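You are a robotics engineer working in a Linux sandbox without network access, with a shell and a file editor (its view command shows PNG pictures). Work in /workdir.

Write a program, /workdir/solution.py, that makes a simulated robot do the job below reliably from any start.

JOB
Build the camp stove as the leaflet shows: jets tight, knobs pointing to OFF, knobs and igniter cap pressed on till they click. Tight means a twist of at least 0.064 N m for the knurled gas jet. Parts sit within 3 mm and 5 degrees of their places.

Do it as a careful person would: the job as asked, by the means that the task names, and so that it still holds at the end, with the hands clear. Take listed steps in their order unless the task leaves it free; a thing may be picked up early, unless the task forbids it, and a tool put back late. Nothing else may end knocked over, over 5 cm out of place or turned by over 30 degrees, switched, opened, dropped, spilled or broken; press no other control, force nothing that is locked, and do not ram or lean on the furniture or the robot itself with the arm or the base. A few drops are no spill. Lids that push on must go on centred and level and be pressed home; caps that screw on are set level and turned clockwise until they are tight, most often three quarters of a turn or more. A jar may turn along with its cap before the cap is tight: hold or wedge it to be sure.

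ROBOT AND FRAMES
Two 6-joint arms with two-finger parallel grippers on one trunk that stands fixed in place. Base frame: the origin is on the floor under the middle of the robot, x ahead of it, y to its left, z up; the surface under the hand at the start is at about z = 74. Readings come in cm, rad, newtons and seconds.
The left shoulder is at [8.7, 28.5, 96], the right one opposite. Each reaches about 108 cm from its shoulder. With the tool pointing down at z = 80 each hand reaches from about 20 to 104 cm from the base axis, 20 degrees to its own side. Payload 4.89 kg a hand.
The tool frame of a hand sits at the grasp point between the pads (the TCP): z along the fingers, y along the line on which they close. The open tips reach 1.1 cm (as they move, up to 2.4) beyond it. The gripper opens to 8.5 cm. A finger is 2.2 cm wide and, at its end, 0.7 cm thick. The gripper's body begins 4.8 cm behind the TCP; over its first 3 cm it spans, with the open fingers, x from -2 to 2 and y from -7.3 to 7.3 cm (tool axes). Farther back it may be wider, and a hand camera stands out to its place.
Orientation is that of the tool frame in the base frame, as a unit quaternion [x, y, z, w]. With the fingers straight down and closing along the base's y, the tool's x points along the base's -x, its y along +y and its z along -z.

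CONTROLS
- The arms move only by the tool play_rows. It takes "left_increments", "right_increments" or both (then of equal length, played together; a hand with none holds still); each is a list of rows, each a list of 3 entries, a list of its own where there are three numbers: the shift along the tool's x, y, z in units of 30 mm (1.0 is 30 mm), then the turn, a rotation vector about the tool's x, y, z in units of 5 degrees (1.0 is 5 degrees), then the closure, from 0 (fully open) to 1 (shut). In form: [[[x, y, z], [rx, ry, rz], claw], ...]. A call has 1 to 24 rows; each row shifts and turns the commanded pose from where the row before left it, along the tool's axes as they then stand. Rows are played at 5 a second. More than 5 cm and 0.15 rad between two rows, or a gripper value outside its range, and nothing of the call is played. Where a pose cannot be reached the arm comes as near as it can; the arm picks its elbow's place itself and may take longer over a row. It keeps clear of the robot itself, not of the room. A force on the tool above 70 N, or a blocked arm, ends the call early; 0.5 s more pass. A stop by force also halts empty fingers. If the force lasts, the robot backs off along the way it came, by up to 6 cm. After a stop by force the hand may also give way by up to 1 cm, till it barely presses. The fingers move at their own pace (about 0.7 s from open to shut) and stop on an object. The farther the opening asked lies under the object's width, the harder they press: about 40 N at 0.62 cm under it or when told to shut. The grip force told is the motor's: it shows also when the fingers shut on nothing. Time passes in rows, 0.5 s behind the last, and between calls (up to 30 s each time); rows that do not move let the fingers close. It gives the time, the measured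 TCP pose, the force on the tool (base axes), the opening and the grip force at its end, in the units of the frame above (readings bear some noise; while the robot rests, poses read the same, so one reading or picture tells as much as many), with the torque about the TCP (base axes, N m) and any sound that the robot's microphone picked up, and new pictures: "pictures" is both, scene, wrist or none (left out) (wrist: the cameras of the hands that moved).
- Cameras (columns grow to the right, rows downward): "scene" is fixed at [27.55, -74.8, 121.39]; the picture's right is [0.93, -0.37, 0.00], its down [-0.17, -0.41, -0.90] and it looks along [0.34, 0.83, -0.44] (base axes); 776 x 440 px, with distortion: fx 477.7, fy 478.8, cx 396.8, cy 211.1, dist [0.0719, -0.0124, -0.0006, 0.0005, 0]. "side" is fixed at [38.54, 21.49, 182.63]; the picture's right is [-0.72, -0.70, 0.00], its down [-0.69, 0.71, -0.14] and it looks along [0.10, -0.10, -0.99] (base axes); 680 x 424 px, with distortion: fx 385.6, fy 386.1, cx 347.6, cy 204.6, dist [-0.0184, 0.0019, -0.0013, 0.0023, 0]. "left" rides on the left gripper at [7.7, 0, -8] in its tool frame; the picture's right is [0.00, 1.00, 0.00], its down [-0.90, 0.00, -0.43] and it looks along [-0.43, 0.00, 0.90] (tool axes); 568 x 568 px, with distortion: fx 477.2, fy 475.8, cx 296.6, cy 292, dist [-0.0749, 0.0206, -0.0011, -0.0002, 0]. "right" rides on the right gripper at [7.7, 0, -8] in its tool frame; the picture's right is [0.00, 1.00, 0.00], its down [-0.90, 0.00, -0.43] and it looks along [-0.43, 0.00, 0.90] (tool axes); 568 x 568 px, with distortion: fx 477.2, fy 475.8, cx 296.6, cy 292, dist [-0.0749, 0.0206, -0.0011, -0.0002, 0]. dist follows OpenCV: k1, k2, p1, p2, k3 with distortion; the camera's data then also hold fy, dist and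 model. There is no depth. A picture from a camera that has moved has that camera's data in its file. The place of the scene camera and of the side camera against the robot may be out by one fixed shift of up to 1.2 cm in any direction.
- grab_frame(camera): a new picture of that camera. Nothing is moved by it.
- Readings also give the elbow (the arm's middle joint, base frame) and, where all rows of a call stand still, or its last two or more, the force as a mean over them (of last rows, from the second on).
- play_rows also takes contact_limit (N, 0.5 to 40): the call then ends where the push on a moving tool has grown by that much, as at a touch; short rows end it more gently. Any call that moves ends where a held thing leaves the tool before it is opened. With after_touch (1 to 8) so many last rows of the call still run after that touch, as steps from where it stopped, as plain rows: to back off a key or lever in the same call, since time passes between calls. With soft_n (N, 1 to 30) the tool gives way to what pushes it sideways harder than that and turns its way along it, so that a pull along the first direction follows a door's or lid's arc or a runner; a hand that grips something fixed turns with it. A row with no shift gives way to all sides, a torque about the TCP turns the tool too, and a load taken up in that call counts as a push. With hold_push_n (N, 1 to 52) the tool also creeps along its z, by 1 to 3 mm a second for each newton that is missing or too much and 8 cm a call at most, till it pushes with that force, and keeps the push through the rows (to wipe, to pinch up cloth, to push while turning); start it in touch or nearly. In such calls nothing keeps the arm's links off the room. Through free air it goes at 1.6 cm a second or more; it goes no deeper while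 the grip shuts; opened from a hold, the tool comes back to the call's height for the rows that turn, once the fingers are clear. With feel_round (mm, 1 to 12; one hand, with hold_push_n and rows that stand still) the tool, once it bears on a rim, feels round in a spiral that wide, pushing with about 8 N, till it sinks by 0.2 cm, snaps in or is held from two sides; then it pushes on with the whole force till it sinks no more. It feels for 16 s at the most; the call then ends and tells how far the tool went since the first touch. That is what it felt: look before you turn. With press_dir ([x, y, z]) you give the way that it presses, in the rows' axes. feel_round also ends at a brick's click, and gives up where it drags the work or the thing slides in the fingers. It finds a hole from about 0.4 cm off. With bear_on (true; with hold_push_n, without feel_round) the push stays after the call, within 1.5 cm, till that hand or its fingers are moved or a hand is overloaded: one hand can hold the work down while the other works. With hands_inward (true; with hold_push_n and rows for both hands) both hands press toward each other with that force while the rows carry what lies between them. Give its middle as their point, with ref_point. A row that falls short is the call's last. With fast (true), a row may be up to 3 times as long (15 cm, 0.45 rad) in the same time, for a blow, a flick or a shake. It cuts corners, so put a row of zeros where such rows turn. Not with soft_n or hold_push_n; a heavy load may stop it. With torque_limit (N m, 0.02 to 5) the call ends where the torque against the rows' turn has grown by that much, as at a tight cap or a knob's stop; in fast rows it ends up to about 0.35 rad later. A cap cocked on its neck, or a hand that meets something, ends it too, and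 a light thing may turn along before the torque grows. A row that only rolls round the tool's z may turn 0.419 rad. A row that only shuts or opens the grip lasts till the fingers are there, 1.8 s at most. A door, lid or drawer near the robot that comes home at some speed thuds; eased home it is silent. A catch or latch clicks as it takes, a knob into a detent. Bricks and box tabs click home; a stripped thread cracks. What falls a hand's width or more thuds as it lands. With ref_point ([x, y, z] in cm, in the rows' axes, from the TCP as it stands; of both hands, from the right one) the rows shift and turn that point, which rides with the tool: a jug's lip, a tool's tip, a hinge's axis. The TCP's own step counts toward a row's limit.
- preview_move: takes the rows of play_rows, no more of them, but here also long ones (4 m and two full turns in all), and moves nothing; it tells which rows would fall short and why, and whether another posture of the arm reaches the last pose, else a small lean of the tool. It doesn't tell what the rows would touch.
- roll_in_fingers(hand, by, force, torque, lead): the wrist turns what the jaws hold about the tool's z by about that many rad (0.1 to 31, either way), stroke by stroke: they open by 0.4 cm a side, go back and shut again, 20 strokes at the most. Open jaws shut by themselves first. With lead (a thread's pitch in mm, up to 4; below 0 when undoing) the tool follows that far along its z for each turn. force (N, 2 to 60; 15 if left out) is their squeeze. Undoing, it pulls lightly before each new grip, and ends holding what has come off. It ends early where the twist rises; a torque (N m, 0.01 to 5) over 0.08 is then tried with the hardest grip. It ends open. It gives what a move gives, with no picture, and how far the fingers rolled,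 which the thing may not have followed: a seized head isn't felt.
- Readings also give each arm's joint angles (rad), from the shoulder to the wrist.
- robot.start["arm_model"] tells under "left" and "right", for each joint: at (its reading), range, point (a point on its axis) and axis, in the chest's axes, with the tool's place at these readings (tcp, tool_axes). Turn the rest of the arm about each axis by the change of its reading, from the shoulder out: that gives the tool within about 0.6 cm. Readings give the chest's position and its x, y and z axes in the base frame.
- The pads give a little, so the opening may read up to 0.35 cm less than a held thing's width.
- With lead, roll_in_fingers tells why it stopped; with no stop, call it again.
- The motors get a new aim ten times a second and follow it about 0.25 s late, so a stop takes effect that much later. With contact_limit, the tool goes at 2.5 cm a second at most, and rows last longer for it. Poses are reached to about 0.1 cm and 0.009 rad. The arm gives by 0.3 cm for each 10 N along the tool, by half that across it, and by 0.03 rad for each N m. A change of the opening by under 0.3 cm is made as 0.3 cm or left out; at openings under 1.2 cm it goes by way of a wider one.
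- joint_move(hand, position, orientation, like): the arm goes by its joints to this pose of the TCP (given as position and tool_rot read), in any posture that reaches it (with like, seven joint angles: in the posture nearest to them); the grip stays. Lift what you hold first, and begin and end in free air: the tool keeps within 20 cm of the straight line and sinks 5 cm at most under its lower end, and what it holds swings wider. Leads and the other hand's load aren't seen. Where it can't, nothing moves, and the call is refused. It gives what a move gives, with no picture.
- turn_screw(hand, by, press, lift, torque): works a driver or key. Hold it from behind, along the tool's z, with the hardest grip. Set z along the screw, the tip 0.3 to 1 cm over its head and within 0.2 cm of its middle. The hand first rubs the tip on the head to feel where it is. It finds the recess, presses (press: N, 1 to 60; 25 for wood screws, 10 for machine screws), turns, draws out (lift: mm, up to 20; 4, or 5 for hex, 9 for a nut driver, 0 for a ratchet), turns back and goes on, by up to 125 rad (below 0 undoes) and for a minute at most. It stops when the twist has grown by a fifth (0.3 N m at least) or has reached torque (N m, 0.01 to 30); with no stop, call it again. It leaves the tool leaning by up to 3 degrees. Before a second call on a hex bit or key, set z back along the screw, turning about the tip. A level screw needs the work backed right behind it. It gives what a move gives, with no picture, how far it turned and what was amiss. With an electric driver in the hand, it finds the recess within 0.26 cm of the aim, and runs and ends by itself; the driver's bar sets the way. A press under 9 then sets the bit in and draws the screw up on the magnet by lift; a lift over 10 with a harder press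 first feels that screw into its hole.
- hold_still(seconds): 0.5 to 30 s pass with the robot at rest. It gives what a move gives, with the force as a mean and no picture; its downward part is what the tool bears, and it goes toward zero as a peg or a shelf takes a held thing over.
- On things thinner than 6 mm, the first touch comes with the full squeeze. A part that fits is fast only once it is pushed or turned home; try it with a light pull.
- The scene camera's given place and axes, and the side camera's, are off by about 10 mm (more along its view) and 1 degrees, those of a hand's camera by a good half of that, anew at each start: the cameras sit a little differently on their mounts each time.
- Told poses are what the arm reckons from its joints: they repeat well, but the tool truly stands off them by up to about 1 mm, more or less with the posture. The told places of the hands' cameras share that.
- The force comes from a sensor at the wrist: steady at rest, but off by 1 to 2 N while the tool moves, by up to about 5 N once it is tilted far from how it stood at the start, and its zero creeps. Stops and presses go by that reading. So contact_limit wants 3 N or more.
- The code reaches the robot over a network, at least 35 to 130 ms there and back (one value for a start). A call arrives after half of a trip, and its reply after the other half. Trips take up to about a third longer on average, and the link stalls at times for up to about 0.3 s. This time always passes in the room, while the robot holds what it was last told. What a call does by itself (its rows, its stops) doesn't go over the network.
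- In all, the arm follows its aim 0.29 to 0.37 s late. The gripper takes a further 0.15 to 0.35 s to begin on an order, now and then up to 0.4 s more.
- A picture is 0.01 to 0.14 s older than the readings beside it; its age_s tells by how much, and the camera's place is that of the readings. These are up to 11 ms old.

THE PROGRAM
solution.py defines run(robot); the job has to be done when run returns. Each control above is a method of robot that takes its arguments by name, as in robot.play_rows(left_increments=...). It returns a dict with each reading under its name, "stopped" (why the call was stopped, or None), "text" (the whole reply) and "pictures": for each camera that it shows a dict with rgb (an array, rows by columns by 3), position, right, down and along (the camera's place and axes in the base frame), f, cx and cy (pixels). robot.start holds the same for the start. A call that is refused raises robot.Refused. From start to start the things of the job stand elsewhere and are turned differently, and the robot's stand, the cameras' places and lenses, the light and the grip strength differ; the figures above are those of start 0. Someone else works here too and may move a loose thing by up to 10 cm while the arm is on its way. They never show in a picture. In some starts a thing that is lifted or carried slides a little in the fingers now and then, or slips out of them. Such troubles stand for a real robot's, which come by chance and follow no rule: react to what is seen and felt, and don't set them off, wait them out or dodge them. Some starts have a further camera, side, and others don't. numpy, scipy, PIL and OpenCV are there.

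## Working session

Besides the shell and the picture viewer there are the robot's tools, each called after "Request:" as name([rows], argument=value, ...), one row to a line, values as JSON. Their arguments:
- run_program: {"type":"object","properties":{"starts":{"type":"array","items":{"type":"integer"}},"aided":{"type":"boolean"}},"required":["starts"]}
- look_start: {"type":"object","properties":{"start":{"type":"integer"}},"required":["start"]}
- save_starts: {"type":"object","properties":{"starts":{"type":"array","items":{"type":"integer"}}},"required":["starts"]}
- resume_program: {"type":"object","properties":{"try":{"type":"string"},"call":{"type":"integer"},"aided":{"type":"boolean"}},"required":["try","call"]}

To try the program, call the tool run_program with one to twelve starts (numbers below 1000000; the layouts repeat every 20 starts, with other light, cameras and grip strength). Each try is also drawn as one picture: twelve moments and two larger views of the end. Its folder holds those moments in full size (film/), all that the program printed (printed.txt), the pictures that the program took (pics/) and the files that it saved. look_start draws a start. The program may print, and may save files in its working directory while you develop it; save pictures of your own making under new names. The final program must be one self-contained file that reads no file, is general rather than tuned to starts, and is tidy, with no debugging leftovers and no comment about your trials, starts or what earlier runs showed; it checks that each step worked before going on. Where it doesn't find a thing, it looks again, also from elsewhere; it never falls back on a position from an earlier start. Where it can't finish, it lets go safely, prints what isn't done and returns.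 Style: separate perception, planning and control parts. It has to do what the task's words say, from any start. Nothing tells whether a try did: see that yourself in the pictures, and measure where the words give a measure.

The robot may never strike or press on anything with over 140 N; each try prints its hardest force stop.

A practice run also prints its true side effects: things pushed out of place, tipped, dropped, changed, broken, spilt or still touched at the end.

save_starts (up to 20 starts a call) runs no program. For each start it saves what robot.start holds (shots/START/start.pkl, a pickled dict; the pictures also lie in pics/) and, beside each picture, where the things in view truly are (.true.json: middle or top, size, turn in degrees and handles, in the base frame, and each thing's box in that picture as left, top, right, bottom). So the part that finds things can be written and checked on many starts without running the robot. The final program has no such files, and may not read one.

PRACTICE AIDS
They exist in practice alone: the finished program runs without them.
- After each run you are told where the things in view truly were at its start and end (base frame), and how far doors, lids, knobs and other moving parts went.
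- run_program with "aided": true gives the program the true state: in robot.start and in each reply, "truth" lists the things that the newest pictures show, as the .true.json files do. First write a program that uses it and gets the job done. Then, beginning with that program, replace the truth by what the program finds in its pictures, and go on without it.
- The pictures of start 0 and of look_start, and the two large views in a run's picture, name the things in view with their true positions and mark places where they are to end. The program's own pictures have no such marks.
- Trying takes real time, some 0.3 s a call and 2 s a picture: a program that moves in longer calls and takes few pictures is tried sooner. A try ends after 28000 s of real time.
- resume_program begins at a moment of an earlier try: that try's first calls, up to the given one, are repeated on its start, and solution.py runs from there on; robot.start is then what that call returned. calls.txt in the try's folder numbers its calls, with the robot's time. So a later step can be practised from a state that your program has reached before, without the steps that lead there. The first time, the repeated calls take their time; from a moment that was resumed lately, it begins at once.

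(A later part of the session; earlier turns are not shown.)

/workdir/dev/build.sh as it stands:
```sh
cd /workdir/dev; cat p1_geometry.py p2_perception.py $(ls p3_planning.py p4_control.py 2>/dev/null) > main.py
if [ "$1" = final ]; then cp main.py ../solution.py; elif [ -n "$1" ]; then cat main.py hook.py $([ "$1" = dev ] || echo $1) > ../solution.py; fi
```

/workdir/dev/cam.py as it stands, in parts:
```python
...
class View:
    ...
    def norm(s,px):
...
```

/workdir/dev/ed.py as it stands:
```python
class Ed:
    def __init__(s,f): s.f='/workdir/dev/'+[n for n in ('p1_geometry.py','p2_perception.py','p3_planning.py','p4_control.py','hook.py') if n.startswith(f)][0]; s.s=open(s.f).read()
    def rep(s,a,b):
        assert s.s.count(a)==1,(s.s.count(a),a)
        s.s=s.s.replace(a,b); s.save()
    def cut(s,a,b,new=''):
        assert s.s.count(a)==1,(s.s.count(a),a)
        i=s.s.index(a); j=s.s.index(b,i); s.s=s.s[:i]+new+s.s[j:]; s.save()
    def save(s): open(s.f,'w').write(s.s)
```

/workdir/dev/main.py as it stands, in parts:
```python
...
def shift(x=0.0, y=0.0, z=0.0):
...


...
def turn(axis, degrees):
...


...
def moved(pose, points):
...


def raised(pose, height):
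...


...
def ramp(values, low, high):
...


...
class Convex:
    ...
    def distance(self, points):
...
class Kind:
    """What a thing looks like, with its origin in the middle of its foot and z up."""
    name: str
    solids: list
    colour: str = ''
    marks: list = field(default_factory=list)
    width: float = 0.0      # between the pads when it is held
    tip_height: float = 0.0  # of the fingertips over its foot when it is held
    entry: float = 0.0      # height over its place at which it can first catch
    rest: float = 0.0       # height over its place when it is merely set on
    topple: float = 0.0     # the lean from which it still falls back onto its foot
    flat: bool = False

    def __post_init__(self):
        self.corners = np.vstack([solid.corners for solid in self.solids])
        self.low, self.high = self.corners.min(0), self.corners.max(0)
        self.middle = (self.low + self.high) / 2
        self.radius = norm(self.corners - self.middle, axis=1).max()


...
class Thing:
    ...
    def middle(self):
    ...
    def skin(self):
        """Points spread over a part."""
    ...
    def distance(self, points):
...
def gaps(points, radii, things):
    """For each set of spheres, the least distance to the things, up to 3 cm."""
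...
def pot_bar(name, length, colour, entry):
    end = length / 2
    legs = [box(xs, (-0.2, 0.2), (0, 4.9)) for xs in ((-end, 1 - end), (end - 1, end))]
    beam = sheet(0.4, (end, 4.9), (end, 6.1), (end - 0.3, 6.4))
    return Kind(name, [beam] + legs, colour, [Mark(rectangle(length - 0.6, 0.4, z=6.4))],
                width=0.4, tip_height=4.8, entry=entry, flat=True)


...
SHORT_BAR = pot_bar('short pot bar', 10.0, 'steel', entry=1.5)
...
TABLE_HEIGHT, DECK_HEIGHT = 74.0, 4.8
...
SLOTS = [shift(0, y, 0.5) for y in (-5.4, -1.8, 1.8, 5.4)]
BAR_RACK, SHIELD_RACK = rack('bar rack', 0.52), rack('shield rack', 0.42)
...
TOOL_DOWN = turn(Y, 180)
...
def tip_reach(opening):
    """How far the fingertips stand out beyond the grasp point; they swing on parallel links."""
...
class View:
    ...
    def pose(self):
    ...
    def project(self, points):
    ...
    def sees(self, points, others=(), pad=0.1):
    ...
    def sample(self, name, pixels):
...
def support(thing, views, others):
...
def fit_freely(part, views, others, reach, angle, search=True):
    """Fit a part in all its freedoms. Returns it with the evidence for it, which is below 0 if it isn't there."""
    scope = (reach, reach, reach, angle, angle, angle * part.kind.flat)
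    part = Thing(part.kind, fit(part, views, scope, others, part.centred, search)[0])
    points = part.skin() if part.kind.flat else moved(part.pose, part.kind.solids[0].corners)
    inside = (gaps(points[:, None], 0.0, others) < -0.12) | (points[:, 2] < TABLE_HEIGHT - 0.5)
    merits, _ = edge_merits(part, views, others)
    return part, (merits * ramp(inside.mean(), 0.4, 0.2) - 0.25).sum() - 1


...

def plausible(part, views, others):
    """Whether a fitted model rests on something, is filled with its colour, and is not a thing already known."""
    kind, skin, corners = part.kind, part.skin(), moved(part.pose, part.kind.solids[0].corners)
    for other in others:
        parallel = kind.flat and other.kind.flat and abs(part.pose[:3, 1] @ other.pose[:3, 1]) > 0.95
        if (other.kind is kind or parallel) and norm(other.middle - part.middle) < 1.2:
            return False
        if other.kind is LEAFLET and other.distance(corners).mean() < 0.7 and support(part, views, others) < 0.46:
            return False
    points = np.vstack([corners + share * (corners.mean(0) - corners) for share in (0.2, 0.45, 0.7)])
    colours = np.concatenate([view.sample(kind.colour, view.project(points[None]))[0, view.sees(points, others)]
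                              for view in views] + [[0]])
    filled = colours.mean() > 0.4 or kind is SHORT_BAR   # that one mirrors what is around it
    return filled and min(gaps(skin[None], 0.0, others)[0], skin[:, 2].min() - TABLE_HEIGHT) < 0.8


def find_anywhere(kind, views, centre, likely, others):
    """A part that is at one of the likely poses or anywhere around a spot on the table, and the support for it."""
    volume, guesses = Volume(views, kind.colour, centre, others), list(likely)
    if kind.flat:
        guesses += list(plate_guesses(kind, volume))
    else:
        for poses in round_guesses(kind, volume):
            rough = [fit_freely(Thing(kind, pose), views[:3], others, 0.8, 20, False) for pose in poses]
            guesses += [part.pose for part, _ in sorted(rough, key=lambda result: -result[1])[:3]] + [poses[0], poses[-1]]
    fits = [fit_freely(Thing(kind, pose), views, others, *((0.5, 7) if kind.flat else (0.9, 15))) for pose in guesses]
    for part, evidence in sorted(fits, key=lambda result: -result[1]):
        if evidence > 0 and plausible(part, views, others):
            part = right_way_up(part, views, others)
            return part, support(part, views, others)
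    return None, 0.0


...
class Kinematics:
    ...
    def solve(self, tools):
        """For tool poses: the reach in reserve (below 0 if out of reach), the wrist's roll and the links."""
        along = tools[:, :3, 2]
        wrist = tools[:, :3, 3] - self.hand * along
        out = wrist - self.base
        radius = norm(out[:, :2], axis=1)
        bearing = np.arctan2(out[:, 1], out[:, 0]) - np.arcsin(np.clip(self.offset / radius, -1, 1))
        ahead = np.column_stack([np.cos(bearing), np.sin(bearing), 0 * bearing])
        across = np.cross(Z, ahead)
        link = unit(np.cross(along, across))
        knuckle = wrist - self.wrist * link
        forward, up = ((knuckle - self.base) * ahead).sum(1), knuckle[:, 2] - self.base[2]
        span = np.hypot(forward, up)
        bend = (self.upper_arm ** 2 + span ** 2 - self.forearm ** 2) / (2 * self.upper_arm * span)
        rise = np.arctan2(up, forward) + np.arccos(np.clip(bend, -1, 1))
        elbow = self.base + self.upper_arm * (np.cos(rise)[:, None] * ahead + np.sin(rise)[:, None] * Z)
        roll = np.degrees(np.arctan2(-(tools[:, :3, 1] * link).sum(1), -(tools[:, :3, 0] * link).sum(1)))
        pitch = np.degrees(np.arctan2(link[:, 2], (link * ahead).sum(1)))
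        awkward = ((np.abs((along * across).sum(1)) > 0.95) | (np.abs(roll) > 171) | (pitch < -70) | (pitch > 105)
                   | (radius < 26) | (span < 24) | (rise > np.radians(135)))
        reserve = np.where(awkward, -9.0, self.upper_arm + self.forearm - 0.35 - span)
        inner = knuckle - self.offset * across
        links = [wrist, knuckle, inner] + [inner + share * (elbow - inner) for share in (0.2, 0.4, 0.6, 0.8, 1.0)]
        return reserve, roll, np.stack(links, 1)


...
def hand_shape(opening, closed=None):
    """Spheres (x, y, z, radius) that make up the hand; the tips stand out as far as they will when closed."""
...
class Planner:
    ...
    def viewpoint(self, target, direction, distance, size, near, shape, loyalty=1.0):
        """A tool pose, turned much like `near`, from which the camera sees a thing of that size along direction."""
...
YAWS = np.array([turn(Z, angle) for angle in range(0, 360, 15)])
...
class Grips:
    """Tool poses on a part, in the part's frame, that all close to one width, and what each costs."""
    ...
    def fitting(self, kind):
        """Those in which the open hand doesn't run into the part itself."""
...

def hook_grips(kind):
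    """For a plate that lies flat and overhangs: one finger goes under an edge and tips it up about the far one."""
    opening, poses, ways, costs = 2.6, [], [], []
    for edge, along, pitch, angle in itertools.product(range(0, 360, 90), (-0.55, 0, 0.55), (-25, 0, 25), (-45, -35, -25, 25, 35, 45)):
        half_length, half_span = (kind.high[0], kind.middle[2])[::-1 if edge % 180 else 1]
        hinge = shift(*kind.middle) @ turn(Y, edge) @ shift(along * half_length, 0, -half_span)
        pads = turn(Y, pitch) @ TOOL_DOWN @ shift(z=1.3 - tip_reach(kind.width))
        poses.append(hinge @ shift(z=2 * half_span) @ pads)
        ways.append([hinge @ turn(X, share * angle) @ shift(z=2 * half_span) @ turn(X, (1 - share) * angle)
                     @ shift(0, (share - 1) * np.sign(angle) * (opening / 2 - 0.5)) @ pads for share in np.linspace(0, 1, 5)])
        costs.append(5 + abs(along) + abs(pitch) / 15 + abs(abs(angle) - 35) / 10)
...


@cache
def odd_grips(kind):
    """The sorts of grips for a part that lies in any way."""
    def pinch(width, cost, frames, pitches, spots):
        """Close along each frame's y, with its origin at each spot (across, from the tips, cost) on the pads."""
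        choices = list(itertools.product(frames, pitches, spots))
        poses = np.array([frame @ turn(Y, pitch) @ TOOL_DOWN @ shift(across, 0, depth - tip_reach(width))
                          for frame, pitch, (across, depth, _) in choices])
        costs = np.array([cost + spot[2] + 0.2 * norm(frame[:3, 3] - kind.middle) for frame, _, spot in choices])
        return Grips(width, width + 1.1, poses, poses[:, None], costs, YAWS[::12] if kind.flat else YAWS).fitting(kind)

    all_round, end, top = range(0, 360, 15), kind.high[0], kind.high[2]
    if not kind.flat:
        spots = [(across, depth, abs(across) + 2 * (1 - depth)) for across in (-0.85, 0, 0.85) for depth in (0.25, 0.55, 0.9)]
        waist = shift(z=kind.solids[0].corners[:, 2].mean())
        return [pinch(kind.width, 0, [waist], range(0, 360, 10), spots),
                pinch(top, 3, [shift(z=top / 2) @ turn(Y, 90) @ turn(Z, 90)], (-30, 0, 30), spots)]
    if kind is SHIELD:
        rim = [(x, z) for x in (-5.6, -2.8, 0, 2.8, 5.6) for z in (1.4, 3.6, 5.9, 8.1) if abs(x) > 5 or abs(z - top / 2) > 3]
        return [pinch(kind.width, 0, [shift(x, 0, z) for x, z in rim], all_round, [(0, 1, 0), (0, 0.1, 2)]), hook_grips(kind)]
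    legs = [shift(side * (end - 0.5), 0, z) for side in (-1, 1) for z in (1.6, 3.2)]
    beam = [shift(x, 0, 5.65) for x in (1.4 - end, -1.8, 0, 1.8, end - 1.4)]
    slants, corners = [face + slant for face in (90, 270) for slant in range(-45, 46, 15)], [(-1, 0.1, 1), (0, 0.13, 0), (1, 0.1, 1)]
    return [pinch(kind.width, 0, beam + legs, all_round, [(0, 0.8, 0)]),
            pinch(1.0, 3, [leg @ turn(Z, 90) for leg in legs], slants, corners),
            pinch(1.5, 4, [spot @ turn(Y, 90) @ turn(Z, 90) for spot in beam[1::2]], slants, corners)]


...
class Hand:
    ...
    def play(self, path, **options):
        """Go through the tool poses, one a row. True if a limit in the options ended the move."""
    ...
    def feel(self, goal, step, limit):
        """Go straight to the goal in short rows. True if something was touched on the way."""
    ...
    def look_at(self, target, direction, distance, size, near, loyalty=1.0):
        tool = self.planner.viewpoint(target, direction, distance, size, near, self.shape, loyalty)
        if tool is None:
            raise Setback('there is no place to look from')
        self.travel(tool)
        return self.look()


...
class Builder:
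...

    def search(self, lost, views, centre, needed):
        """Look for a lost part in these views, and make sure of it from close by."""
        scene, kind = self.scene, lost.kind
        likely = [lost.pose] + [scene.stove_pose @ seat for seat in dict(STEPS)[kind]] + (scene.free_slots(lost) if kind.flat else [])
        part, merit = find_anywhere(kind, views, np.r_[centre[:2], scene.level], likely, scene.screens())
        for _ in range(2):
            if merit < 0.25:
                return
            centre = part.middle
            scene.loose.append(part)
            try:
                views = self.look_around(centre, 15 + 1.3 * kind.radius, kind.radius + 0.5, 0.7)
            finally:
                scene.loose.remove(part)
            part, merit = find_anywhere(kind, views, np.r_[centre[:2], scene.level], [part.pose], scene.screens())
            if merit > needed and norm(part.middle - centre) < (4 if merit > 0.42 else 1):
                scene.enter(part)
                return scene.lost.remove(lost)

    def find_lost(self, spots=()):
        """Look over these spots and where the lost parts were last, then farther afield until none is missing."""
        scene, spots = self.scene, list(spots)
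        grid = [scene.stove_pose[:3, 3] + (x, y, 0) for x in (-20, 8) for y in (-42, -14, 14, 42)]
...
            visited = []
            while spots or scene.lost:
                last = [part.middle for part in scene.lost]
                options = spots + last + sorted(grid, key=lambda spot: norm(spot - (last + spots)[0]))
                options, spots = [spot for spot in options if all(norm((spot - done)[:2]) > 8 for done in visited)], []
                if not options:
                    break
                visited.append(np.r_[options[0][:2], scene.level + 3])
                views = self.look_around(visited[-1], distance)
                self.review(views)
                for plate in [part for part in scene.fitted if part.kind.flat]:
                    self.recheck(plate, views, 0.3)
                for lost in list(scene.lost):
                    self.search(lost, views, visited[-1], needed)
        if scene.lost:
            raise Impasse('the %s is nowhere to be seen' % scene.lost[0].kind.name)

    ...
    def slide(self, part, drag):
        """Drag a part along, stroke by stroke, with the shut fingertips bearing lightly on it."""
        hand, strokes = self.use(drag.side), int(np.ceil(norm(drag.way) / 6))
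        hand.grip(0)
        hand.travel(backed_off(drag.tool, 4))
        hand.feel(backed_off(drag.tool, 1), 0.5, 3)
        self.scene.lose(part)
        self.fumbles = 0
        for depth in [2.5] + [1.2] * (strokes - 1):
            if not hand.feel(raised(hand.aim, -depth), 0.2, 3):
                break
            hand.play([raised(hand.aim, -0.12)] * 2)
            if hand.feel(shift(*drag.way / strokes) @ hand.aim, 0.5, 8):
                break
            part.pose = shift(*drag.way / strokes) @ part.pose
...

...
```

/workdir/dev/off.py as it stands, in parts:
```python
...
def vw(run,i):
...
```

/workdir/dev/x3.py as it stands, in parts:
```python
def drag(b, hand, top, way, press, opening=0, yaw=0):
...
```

```bash
cd /workdir && cat > /tmp/e6.py <<'E'
import sys; sys.path.insert(0,'/workdir/dev')
from ed import Ed
e=Ed('p1')
e.rep('''    flat: bool = False

''','''    flat: bool = False
    mirrors: bool = False   # only its upper faces have its colour; the others show the table

''')
e.rep("width=0.4, tip_height=4.8, entry=entry, flat=True)","width=0.4, tip_height=4.8, entry=entry, flat=True, mirrors=colour == 'steel')")
e=Ed('p2')
e.rep("return part, (merits * ramp(inside.mean(), 0.4, 0.2) - 0.25).sum() - 1","return part, (merits * ramp(inside.mean(), 0.4, 0.2) - (0.15 if part.kind.mirrors else 0.25)).sum() - 1")
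e.rep('''def plausible(part, views, others):''','''def coloured_points(part):
    """Points at which a part should show its colour."""
    patches = [part.kind.solids[0].corners]
    if part.kind.mirrors:
        faces = [(solid, (solid.normals @ part.pose[2, :3]).argmax()) for solid in part.kind.solids]
        patches = [solid.corners[solid.corners @ solid.normals[face] + solid.offsets[face] > -0.01] for solid, face in faces]
    points = moved(part.pose, np.vstack([patch + share * (patch.mean(0) - patch) for patch in patches for share in (0.3, 0.5, 0.75)]))
    return points[part.distance(points + 0.1 * Z) > 0] if part.kind.mirrors else points


def plausible(part, views, others):''')
e.rep("other.distance(corners).mean() < 0.7 and support(part, views, others) < 0.46","other.distance(corners).mean() < 1.8 and support(part, views, others) < 0.46")
e.cut("    points = np.vstack([corners + share * (corners.mean(0) - corners) for share in (0.2, 0.45, 0.7)])","\n\ndef find_anywhere",'''    points = coloured_points(part)
    colours = np.concatenate([view.sample(kind.colour, view.project(points[None]))[0, view.sees(points, others)]
                              for view in views] + [[0]])
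    return colours.mean() > 0.4 and min(gaps(skin[None], 0.0, others)[0], skin[:, 2].min() - TABLE_HEIGHT) < 0.8
''')
e=Ed('p3')
e.rep("| (radius < 26) | (span < 24)","| (radius < 26) | (wrist[:, 0] < 24) | (span < 24)")
e.cut('def hook_grips(kind):','@cache\ndef odd_grips','''def hook_grips(kind, depth, cost):
    """For a plate that lies flat and overhangs: one finger goes that deep under an edge and tips it up about the far one."""
    opening, poses, ways, costs = 1.3 + depth, [], [], []
    for edge, along, pitch, angle in itertools.product(range(0, 360, 90), (-0.55, 0, 0.55), (-25, 0, 25), (-42, -30, -18, 18, 30, 42)):
        half_length, half_span = (kind.high[0], kind.middle[2])[::-1 if edge % 180 else 1]
        hinge = shift(*kind.middle) @ turn(Y, edge) @ shift(along * half_length, 0, -half_span)
        pads = turn(Y, pitch) @ TOOL_DOWN @ shift(z=depth - tip_reach(kind.width))
        poses.append(hinge @ shift(z=2 * half_span) @ pads)
        ways.append([hinge @ turn(X, share * angle) @ shift(z=2 * half_span) @ turn(X, (1 - share) * angle)
                     @ shift(0, (share - 1) * np.sign(angle) * (opening / 2 - 0.5)) @ pads for share in np.linspace(0, 1, 6)])
        costs.append(cost + 2 * abs(along) + abs(pitch) / 15 + abs(angle) / 10)
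    return Grips(kind.width, opening, np.array(poses), np.array(ways), np.array(costs), YAWS[:1], flatness=0.75).fitting(kind)


''')
e.rep("[(0, 1, 0), (0, 0.1, 2)]), hook_grips(kind)]","[(0, 1, 0), (0, 0.1, 2)]),\n                hook_grips(kind, 2.6, 1), hook_grips(kind, 1.4, 7)]")
e=Ed('p4')
e.rep('''        tool = self.planner.viewpoint(target, direction, distance, size, near, self.shape, loyalty)
''','''        swept = np.vstack([self.shape] + [hand_shape(share * self.opening)[::3] for share in (0, 0.5)])   # nothing between the fingers
        tool = self.planner.viewpoint(target, direction, distance, size, near, swept, loyalty)
''')
e.rep("hand.play([raised(hand.aim, -0.12)] * 2)","hand.play([raised(hand.aim, -0.2)] * 2)")
e.rep("if hand.feel(shift(*drag.way / strokes) @ hand.aim, 0.5, 8):","if hand.feel(shift(*drag.way / strokes) @ hand.aim, 0.5, 10):")
e.rep('''        for _ in range(2):
            if merit < 0.25:
                return
''','''        for _ in range(2):
            if merit < faint:
                return
''')
e.rep('''        scene, kind = self.scene, lost.kind
        likely''','''        scene, kind, faint = self.scene, lost.kind, 0.18 if lost.kind.mirrors else 0.27
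        likely''')
e.rep("if merit > needed and norm(part.middle - centre) < (4 if merit > 0.42 else 1):","""miss = norm(part.middle - centre) if part else np.inf
            if merit > 0.42 and miss < 4 or merit > faint and miss < 1 and (lenient or norm(centre - lost.middle) < 1):""")
e.rep("def search(self, lost, views, centre, needed):","def search(self, lost, views, centre, lenient):")
e.rep('''"""Look for a lost part in these views, and make sure of it from close by."""''','''"""Look for a lost part in these views and make sure of it from close by; a faint one has to show twice alike."""''')
e.rep("for distance, needed in ((36, 0.42), (29, 0.27)):","for distance, lenient in ((36, False), (29, True)):")
e.rep("self.search(lost, views, visited[-1], needed)","self.search(lost, views, visited[-1], lenient)")
E
python /tmp/e6.py; sh dev/build.sh final; cat > /tmp/t22.py <<'E'
import sys; sys.path.insert(0,'/workdir/dev')
from off import *
def go(run,a,c,likely=()):
    V=[vw(run,i) for i in range(a,a+5)]; o=V[0].things
    if o[-1].kind is SHORT_BAR and 0: pass
    o=[t for t in o if not(t.kind is SHORT_BAR and norm(t.middle[:2]-c)<3.0 and t.middle[2]<81.5)]
    racks=[t for t in o if t.kind is BAR_RACK]; t=time.time()
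    p,m=find_anywhere(SHORT_BAR,V,np.r_[c,74],list(likely)+[racks[0].pose@s for s in SLOTS],o)
    print(run,a,(p.middle,p.pose[:3,2]) if p else None,'%.2f'%m,'%.0fs'%(time.time()-t),flush=True)
if sys.argv[1]=='0':
    L=[shift(88.68,41.96,79.5)@turn(Z,13.9)@turn(Y,-90)]
    go('019_start30',80,(85.5,41.3),L); go('019_start30',85,(85.5,41.3),L); go('018_start23',132,(85,38.6)); go('018_start23',137,(85,38.6)); go('018_start26',264,(84.6,36)); go('018_start21',117,(69.8,-6.8)); go('018_start26',245,(67,27.8))
else:
    for a in (127,142,282): go('019_start29',a,(82.2,33.4))
    go('019_start29',164,(98,2.4)); go('019_start29',214,(96.4,-7.2)); go('018_start23',237,(89.8,-21.6)); go('018_start23',222,(90.3,11.2))
E
export OMP_NUM_THREADS=1; (timeout 300 python /tmp/t22.py 0 > /tmp/o1 2>&1 & timeout 300 python /tmp/t22.py 1 > /tmp/o2 2>&1; wait); cat /tmp/o1; echo phantoms; cat /tmp/o2
```

```text
019_start30 80 (array([85.47, 41.52, 80.44]), array([-0.97, -0.24,  0.  ])) 0.29 4s
019_start30 85 None 0.00 5s
018_start23 132 (array([85.05, 38.59, 77.35]), array([ 0.02,  0.02, -1.  ])) 0.37 4s
018_start23 137 (array([85.03, 38.6 , 77.26]), array([-0.,  0., -1.])) 0.32 4s
018_start26 264 (array([84.64, 36.09, 77.66]), array([ 0.  , -0.03,  1.  ])) 0.49 5s
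018_start21 117 (array([69.37,  2.8 , 84.83]), array([-0.08, -0.95,  0.29])) 0.12 4s
018_start26 245 (array([67.06, 27.86, 74.31]), array([-1.  ,  0.03, -0.  ])) 0.48 4s
phantoms
019_start29 127 (array([99.96, 21.42, 78.96]), array([-0.24, -0.97,  0.01])) 0.40 4s
019_start29 142 (array([74.86, 26.11, 82.7 ]), array([0.01, 0.37, 0.93])) 0.23 5s
019_start29 282 None 0.00 5s
019_start29 164 None 0.00 3s
019_start29 214 None 0.00 3s
018_start23 237 (array([ 88.11, -23.07,  78.55]), array([ 0.11, -0.99,  0.04])) 0.29 4s
018_start23 222 None 0.00 2s
```

```bash
cd /workdir; wc -l solution.py dev/p*.py; cat dev/build.sh; cat /tmp/t22.py
```

```text
  2369 solution.py
   309 dev/p1_geometry.py
   628 dev/p2_perception.py
   686 dev/p3_planning.py
   746 dev/p4_control.py
    43 dev/plancases.py
  4781 total
cd /workdir/dev; cat p1_geometry.py p2_perception.py $(ls p3_planning.py p4_control.py 2>/dev/null) > main.py
if [ "$1" = final ]; then cp main.py ../solution.py; elif [ -n "$1" ]; then cat main.py hook.py $([ "$1" = dev ] || echo $1) > ../solution.py; fi
import sys; sys.path.insert(0,'/workdir/dev')
from off import *
def go(run,a,c,likely=()):
    V=[vw(run,i) for i in range(a,a+5)]; o=V[0].things
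    if o[-1].kind is SHORT_BAR and 0: pass
    o=[t for t in o if not(t.kind is SHORT_BAR and norm(t.middle[:2]-c)<3.0 and t.middle[2]<81.5)]
    racks=[t for t in o if t.kind is BAR_RACK]; t=time.time()
    p,m=find_anywhere(SHORT_BAR,V,np.r_[c,74],list(likely)+[racks[0].pose@s for s in SLOTS],o)
    print(run,a,(p.middle,p.pose[:3,2]) if p else None,'%.2f'%m,'%.0fs'%(time.time()-t),flush=True)
if sys.argv[1]=='0':
    L=[shift(88.68,41.96,79.5)@turn(Z,13.9)@turn(Y,-90)]
    go('019_start30',80,(85.5,41.3),L); go('019_start30',85,(85.5,41.3),L); go('018_start23',132,(85,38.6)); go('018_start23',137,(85,38.6)); go('018_start26',264,(84.6,36)); go('018_start21',117,(69.8,-6.8)); go('018_start26',245,(67,27.8))
else:
    for a in (127,142,282): go('019_start29',a,(82.2,33.4))
    go('019_start29',164,(98,2.4)); go('019_start29',214,(96.4,-7.2)); go('018_start23',237,(89.8,-21.6)); go('018_start23',222,(90.3,11.2))
```

```bash
cd /workdir; cat dev/p2_perception.py | sed -n 1,420p
```

```text
# ==================================================================== perception

class Camera:
    """What has been learnt about one hand camera: its seat on the mount and its white balance."""

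    def __init__(self):
        self.correction = np.eye(4)
        self.white = np.ones(3, np.float32)
        self.slack = 0.7

    def balance(self, views):
        pixels = np.log(np.vstack([view.raw[::4, ::4].reshape(-1, 3) for view in views]) + 4.0)
        tints = (pixels - pixels[:, 1:2])[pixels[:, 1] > np.log(60)]
        grey = np.zeros(3)
        for spread in (0.2, 0.12, 0.08, 0.06):
            near = tints[norm(tints - grey, axis=1) < spread]
            if len(near) > 200:
                grey = np.median(near, axis=0)
        self.white = np.exp(-grey).astype(np.float32)


class View:
    """One picture with the place it was taken from."""

    def __init__(self, picture, camera, tool, opening):
        self.raw, self.camera, self.tool = picture['rgb'], camera, tool
        self.matrix = np.array([[picture['f'], 0, picture['cx']], [0, picture['fy'], picture['cy']], [0, 0, 1.0]])
        self.distortion = np.array(picture['dist'], float)
        axes = np.column_stack([picture['right'], picture['down'], picture['along']])
        self.told = shift(*picture['position'])
        self.told[:3, :3] = Rotation.from_matrix(axes).as_matrix()
        self.fingers = Thing(fingers(opening), tool)
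        self.size = np.array(self.raw.shape[1::-1])
        self.images = {}

    @property
    def pose(self):
        return self.told @ self.camera.correction

    @property
    def eye(self):
        return self.pose[:3, 3]

    def project(self, points):
        local = moved(inv(self.pose), points)
        depth = np.maximum(local[..., 2], 0.5)
        x, y = np.clip(local[..., 0] / depth, -1.5, 1.5), np.clip(local[..., 1] / depth, -1.5, 1.5)
        k1, k2, p1, p2, k3 = self.distortion
        rr = x * x + y * y
        gain = 1 + rr * (k1 + rr * (k2 + rr * k3))
        bent = np.stack([x * gain + 2 * p1 * x * y + p2 * (rr + 2 * x * x),
                         y * gain + p1 * (rr + 2 * y * y) + 2 * p2 * x * y], -1)
        return bent * self.matrix.diagonal()[:2] + self.matrix[:2, 2]

    def on_level(self, pixels, height):
        flat = cv2.undistortPoints(np.asarray(pixels, float).reshape(-1, 1, 2), self.matrix, self.distortion)
        rays = np.column_stack([flat.reshape(-1, 2), np.ones(len(flat))]) @ self.pose[:3, :3].T
        return self.eye + rays * (height - self.eye[2]) / np.minimum(rays[:, 2:], -1e-3)

    def sees(self, points, others=(), pad=0.1):
        pixels = self.project(points)
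        seen = ((pixels > 3) & (pixels < self.size - 4)).all(1)
        for thing, margin in [(self.fingers, self.camera.slack)] + [(other, pad) for other in others]:
            if seen.any():
                seen[seen] = ~thing.hides(self.eye, points[seen], margin)
        return seen

    def image(self, name):
        """The balanced picture ('rgb'), or a map of how well each pixel has a colour."""
        if name not in self.images:
            if name == 'rgb':
                self.images[name] = cv2.GaussianBlur(self.raw * self.camera.white, (0, 0), 0.8)
            else:
                self.images[name] = colour_map(self.image('rgb'), name).astype(np.float32)
        return self.images[name]

    def sample(self, name, pixels):
        grid = pixels.astype(np.float32)
        return cv2.remap(self.image(name), grid[..., 0], grid[..., 1], cv2.INTER_LINEAR,
                         borderMode=cv2.BORDER_REPLICATE)


def colour_map(rgb, name):
    red, green, blue = np.log(rgb + 5).transpose(2, 0, 1)
    warm, yellow, level = red - green, green - blue, rgb[..., 1]
    if name == 'any':
        return np.ones_like(level)
    if name == 'brass':
        return ramp(yellow - 2 * warm, 0.15, 0.4) * ramp(yellow, 0.4, 0.6) * ramp(warm, -0.04, 0.05)
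    if name == 'green':
        return ramp(0.3 * yellow - warm, 0.03, 0.14) * ramp(yellow, 0.9, 0.75) * ramp(yellow, 0.03, 0.12)
    if name == 'red':
        return ramp(warm - yellow, 0.15, 0.4)
    if name == 'print':
        detail = np.abs(np.log((level + 5) / (cv2.GaussianBlur(level, (0, 0), 3) + 5)))
        paper = colour_map(rgb, 'pale')
        return paper * ramp(cv2.GaussianBlur(detail * cv2.erode(colour_map(rgb, 'steel'), np.ones((9, 9))), (0, 0), 10), 0.005, 0.02)
    darkest, brightest = {'black': (0, 95), 'dark': (0, 140), 'steel': (50, 999), 'pale': (75, 999), 'white': (140, 999)}[name]
    grey = ramp(np.hypot(warm, yellow) - 0.25 * ramp(level, 90, 40), 0.25, 0.13)
    return grey * ramp(level, darkest - 15, darkest + 15) * ramp(level, brightest + 20, brightest - 20)


# ---- fitting a model's edges to pictures

@dataclass
class Edges:
    """Points along the edges that a thing should show in one view."""
    view: View
    points: np.ndarray
    pixels: np.ndarray
    normals: np.ndarray
    signs: np.ndarray       # as in Mark, and OUTLINE on the thing's outline
    share: float            # of all its edges that are in sight


OUTLINE = 2


def along_loop(view, corners, spacing):
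    """Evenly spaced points on a closed line, and the outward normals of its image."""
    pixels = view.project(corners)
    sides = np.roll(pixels, -1, 0) - pixels
    lengths = norm(sides, axis=1) + 1e-9
    ends = np.cumsum(lengths)
    at = np.arange(spacing / 2, ends[-1], spacing)
    side = np.searchsorted(ends, at)
    back = ((ends[side] - at) / lengths[side])[:, None]
    points = corners[side] * back + np.roll(corners, -1, 0)[side] * (1 - back)
    winding = np.sign((pixels[:, 0] * sides[:, 1] - pixels[:, 1] * sides[:, 0]).sum())
    return points, winding * unit(sides[side])[:, ::-1] * (1, -1)


def expected_edges(thing, view, others):
    kind = thing.kind
    eye = moved(inv(thing.pose), view.eye[None])[0]
    spacing = np.clip(50 * kind.radius / norm(eye - kind.middle), 2, 6)
    found = []
    for solid in kind.solids:
        corners = moved(thing.pose, solid.corners)
        hull = cv2.convexHull(view.project(corners).astype(np.float32), returnPoints=False).ravel()
        points, normals = along_loop(view, corners[hull], spacing)
        local, free = moved(inv(thing.pose), points), np.ones(len(points), bool)
        for other in kind.solids:
            if other is not solid and len(points):
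                free &= np.isinf(other.entry(eye, local, 0.02))
        found.append((points[free], normals[free], np.full(free.sum(), OUTLINE)))
    for mark in kind.marks:
        if mark.facing * unit(eye - mark.line.mean(0))[2] > (0.85 if mark.sunk else 0.3):
            points, normals = along_loop(view, moved(thing.pose, mark.line), spacing)
            free = mark.sunk | ~thing.hides(view.eye, points, 0.0)
            found.append((points[free], normals[free], np.full(free.sum(), mark.sign)))
    points, normals, signs = (np.concatenate(column) for column in zip(*found))
    seen = view.sees(points, others)
    return Edges(view, points[seen], view.project(points[seen]), normals[seen], signs[seen],
                 seen.sum() / max(len(seen), 1))


STEP = 0.5


def edge_response(edges, colour, span):
    """How much each place across each edge looks like that edge; STEP pixels apart, span each way."""
    across = np.arange(-span - 3, span + 3.1, STEP)
    grid = edges.pixels[:, None] + edges.normals[:, None] * across[:, None]
    rgb = edges.view.sample('rgb', grid)
    slope = gaussian_filter1d(rgb, 1.2, axis=1, order=1) / STEP / (gaussian_filter1d(rgb.mean(2), 3, axis=1) + 30)[..., None]
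    signs = edges.signs[:, None]
    strength = np.where(np.abs(signs) == 1, np.maximum(signs * slope.mean(2), 0), norm(slope, axis=2) / 3 ** 0.5)
    mask = edges.view.sample(colour, grid)
    inside, outside = np.roll(mask, 5, 1), np.roll(mask, -5, 1)
    weight = np.where(signs == OUTLINE, 0.15 + 0.35 * inside + 0.5 * np.maximum(inside - outside, 0), 1.0)
    return (weight * strength / (strength + 0.04))[:, 6:-6], strength[:, 6:-6]


def nearest_edges(edges, colour, window):
    """For each edge point: the offset in pixels of the likeliest edge close by, and how clear it is."""
    span = int(2 * window) + 2
    response, strength = edge_response(edges, colour, span)
    across = np.arange(-span, span + 0.1, STEP)[1:-1]
    before, here, after = strength[:, :-2], strength[:, 1:-1], strength[:, 2:]
    merit = response[:, 1:-1] * ((here >= before) & (here > after))
    best = np.arange(len(merit)), (merit * np.exp(-0.5 * (across / window) ** 2)).argmax(1)
    fine = 0.5 * (before[best] - after[best]) / np.minimum(before[best] - 2 * here[best] + after[best], -1e-9)
    return across[best[1]] + STEP * np.clip(fine, -1, 1), merit[best]


def edge_motion(edges, about, scope):
    """How many pixels each edge moves outward when each freedom is used in full."""
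    columns = []
    for step in np.diag(scope)[scope > 0]:
        nudged = moved(about @ twist(0.01 * step) @ inv(about), edges.points)
        columns.append(((edges.view.project(nudged) - edges.pixels) * edges.normals).sum(1) / 0.01)
    return np.column_stack(columns)


def vote(sights, colour, motion):
    """The step within the scope that brings most edge points onto edges in the pictures."""
    span = int(np.clip(np.abs(motion).sum(1).max(), 4, 70))
    response = np.vstack([edge_response(edges, colour, span)[0] for edges in sights])
    chosen = np.linspace(0, len(motion) - 1, min(len(motion), 350)).astype(int)
    response, motion = response[chosen], motion[chosen].astype(np.float32)
    freedoms, random = motion.shape[1], np.random.default_rng(0)
    best, size, count = np.zeros(freedoms), 1.0, min(1200, 40 ** freedoms)
    rows = np.arange(len(motion))[:, None]
    while True:
        grain = size * np.median(norm(motion, axis=1)) / count ** (1 / freedoms)
        steps = np.vstack([best, np.clip(best + random.uniform(-size, size, (count, freedoms)), -1, 1)])
        smooth = gaussian_filter1d(response, max(0.7 * grain, 0.4) / STEP, axis=1)
        columns = np.clip((motion @ steps.T.astype(np.float32) + span) / STEP + 0.5, 0, response.shape[1] - 1)
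        votes = smooth[rows, columns.astype(int)].mean(0) * (1 - 0.1 * (steps ** 2).mean(1))
        best, size = steps[votes.argmax()], size * 0.4
        if grain < 0.7:
            return best


def fit(thing, views, scope, others=(), about=None, search=True):
    """Move a model until its edges lie on those in the pictures.

    scope bounds three shifts and three turns in the frame `about` (the thing's own if None).
    Returns the pose and the support for it, from 0 to 1.
    """
    scope, trial = np.array(scope, float), Thing(thing.kind, thing.pose)
    about = thing.pose if about is None else about
    colour, total = thing.kind.colour, np.zeros(np.count_nonzero(scope))
    others = [other for other in others if other is not thing]
    for window in ([None] if search else []) + [2.5, 1.5, 1.0]:
        sights = edges_in_sight(trial, views, others)
        if not sights:
            return thing.pose, 0.0
        motion = np.vstack([edge_motion(edges, about, scope) for edges in sights])
        if window is None:
            step = vote(sights, colour, motion)
        else:
            offsets, merits = np.hstack([nearest_edges(edges, colour, window) for edges in sights])
            step = np.zeros(len(total))
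            for _ in range(4):
                weights = merits ** 2 / (1 + ((offsets - motion @ step) / (0.6 * window)) ** 2) ** 2
                normal = motion.T @ (motion * weights[:, None]) + 3 * np.eye(len(step))
                step = np.linalg.solve(normal, motion.T @ (weights * offsets) - 3 * total)
        total = np.clip(total + step, -1.5, 1.5)
        full = np.zeros(6)
        full[scope > 0] = total
        trial.pose = about @ twist(full * scope) @ inv(about) @ thing.pose
    return trial.pose, support(trial, views, others)


def edges_in_sight(thing, views, others):
    near = [view for view in views if np.abs(view.project(thing.middle[None]) - view.size / 2).max()
            < view.size[0] * (0.5 + thing.kind.radius / norm(thing.middle - view.eye))]
    sights = [expected_edges(thing, view, others) for view in near]
    return [edges for edges in sights if len(edges.points) >= 12]


def in_sight(thing, views, others, share):
    """Whether two views should show at least that share of its edges."""
    sights = edges_in_sight(thing, views, [other for other in others if other is not thing])
    return sum(edges.share > share for edges in sights) >= 2


def edge_merits(thing, views, others):
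    """How clear an edge is found at each point where the thing should show one, and the share of it in sight."""
    merits, share = [np.zeros(0)], 0.0
    for edges in edges_in_sight(thing, views, [other for other in others if other is not thing]):
        offsets, merit = nearest_edges(edges, thing.kind.colour, 1.2)
        merits.append(merit * np.exp(-0.5 * (offsets / 1.3) ** 2))
        share = max(share, edges.share)
    return np.concatenate(merits), share


def support(thing, views, others):
    merits, share = edge_merits(thing, views, others)
    return float(merits.mean() * min(1.0, max(share / 0.7, len(merits) / 120))) if len(merits) else 0.0


def calibrate(camera, views, stove):
    """Find the camera's true seat, with the stove's place and heading, from views of the bare stove."""
    sightings = []
    for view in views:
        pose, merit = fit(Thing(FITTINGS, stove), [view], (1.5, 1.5, 0.8, 0, 0, 2))
        pose, merit = fit(Thing(FITTINGS, pose), [view], (0.3, 0.3, 0.5, 2, 2, 1), search=False)
        if merit > 0.3:
            sightings.append((view, pose))
    if len(sightings) < 2:
        return None
    for _ in range(3):
        data = []
        for view, pose in sightings:
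            edges = expected_edges(Thing(FITTINGS, pose), view, ())
            offsets, merits = nearest_edges(edges, 'black', 1.2)
            weights = merits * np.where(edges.signs == OUTLINE, 0.4, 1.0)
            data.append((view, moved(inv(pose), edges.points), edges.pixels + edges.normals * offsets[:, None],
                         edges.normals * weights[:, None]))

        def stove_at(values):
            return stove @ shift(*values[6:8]) @ turn(Z, values[8])

        def errors(values):
            camera.correction = twist(values[:6])
            return np.concatenate([((view.project(moved(stove_at(values), points)) - pixels) * normals).sum(1)
                                   for view, points, pixels, normals in data] + [0.5 * values[:6]])

        values = least_squares(errors, np.r_[untwist(camera.correction), np.zeros(3)], loss='soft_l1', f_scale=0.3).x
        camera.correction, stove = twist(values[:6]), stove_at(values)
        sightings = [(view, stove) for view, _ in sightings]
    camera.slack = 0.15
    return stove


# ---- finding things anywhere on the table

class Floor:
    """A grid over the table, for laying many views on top of each other."""

    def __init__(self, cell, xs=(25, 130), ys=(-75, 75)):
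        self.cell = cell
        self.grid = np.stack(np.meshgrid(np.arange(*xs, cell), np.arange(*ys, cell), indexing='ij'), -1)

    def points(self, height):
        return np.dstack([self.grid, np.full(self.grid.shape[:2], height)])

    def colours(self, views, colour, height, others):
        """The share of the views in which each cell at that height has the colour."""
        points = self.points(height)
        total, count = np.zeros((2,) + points.shape[:2], np.float32)
        for view in views:
            seen = view.sees(points.reshape(-1, 3), others).reshape(total.shape)
            total += seen * view.sample(colour, view.project(points))
            count += seen
        return (total + 0.02) / (count + 0.1)

    def match(self, views, things, base, heights, band, headings, others=(), count=3, colour=None):
        """The likeliest poses, at height base, of a group of things given in the group's own frame."""
        size = int((max(norm(moved(t.pose, t.kind.corners)[:, :2], axis=1).max() for t in things) + band) / self.cell)
        near = Floor(self.cell, *[(-size * self.cell, (size + 0.5) * self.cell)] * 2)
        layers = []
        for kind, height in itertools.product({thing.kind: 0 for thing in things}, heights):
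            gap = np.min([thing.distance(near.points(height)) for thing in things if thing.kind is kind], axis=0)
            inside, around = gap < self.cell / 2, (gap >= self.cell) & (gap < band)
            layers.append((self.colours(views, colour or kind.colour, base + height, others),
                           (inside / inside.sum() - around / around.sum()).astype(np.float32)))
        best, best_heading = np.full((2,) + self.grid.shape[:2], -1.0)
        for angle in headings:
            rotation = cv2.getRotationMatrix2D((size, size), float(angle), 1)
            score = sum(cv2.filter2D(layer, -1, cv2.warpAffine(kernel, rotation, kernel.shape)) for layer, kernel in layers)
            best_heading[score > best], best = angle, np.maximum(best, score)
        poses = []
        for _ in range(count):
            peak = np.unravel_index(best.argmax(), best.shape)
            poses.append(shift(*self.grid[peak], base) @ turn(Z, best_heading[peak]))
            best[norm(self.grid - self.grid[peak], axis=2) < 2.0] = -1
        return poses


RACK_SCOPE = (1.5, 1.2, 0, 0, 0, 5)


def best_fit(kind, poses, views, scope, others=()):
    return max((fit(Thing(kind, pose), views, scope, others) for pose in poses), key=lambda result: result[1])


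def find_stove(views, table, others=()):
    guesses = Floor(0.5).match(views, [Thing(CASE, np.eye(4))], table + DECK_HEIGHT, [-0.01], 2.5, range(0, 180, 3))
    return best_fit(FITTINGS, [pose @ turn(Z, angle) for pose in guesses for angle in (0, 180)],
                    views, (2, 2, 0, 0, 0, 4), others)


def find_table(views, table, others):
    """The table's front edge: the straight line in front of all things along which the light steps up most."""
    floor = Floor(0.25, (24, 70), (-45, 45))
    points = floor.points(table)
    total, count = np.zeros((2,) + points.shape[:2])
    for view in views:
        seen = view.sees(points.reshape(-1, 3), others, 0.5).reshape(total.shape)
        light = np.log(view.sample('rgb', view.project(points)).mean(2) + 10)
        total += seen * np.clip(gaussian_filter1d(light, 2, axis=0, order=1), -0.05, 0.05)
        count += seen
    steps, xs, ys = total / np.maximum(count, 1), floor.grid[:, 0, 0], floor.grid[0, :, 1]
    things = np.vstack([moved(thing.pose, thing.kind.corners) for thing in others])

    def merit(edge):
        rows = np.searchsorted(xs, edge[0, 3] - ys * edge[1, 0] / edge[0, 0]).clip(0, len(xs) - 1)
        return steps[rows, np.arange(len(ys))].mean() - (moved(inv(edge), things)[:, 0].min() < -0.5)

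    return max((shift(x, 0, table) @ turn(Z, yaw) for x in xs for yaw in np.arange(-8, 8.1, 0.5)), key=merit)


def find_leaflet(views, table, others):
    guesses = Floor(1.0).match(views, [Thing(LEAFLET, np.eye(4))], table, [0.1, 4, 8], 4, range(-35, 36, 5),
                               others, 5, 'print')
    guesses = [fit(Thing(LEAFLET, pose), views, (4, 4, 0, 0, 0, 8), others)[0] for pose in guesses]
    return best_fit(LEAFLET, guesses, views, (2, 2, 0, 0, 0, 4), others)


def find_rack(views, table, kind, layout, others):
    """A rack, the plates that stand in it as in the layout, and their mean support."""
    top = min(plate.pose[2, 3] + plate.kind.high[2] for plate in layout)
    options = []
    for guess in Floor(0.3).match(views, layout, table, [top - 0.2, top - 1.2], 1.7, range(0, 360, 4), others):
        plates = [Thing(plate.kind, guess @ plate.pose) for plate in layout]
        pose, merit = fit(Thing(kind, guess), views, RACK_SCOPE, others + plates)
        rack = Thing(kind, pose)
        fits = [fit_in_slot(Thing(plate.kind, pose @ plate.pose), views, others + [rack]) for plate in layout]
        options.append((rack, [Thing(plate.kind, found) for plate, (found, _) in zip(layout, fits)],
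                        np.mean([merit] + [merit for _, merit in fits])))
    return max(options, key=lambda option: option[2])


def fit_in_slot(plate, views, others, scope=(1.3, 0.07, 0, 3, 0, 0)):
    """A plate may have slid along its slot and may lean in it either way."""
    poses = [upright(plate.pose) @ turn(X, angle) for angle in (-8, -4, 0, 4, 8)]
    return best_fit(plate.kind, poses, views, scope, [other for other in others if other is not plate])


def covered(view, things, pad):
    """The mask of the pixels that these things and the fingers cover."""
    mask = np.zeros(view.raw.shape[:2], np.uint8)
    for thing in list(things) + [view.fingers]:
        margin = pad + view.camera.slack * (thing is view.fingers)
```

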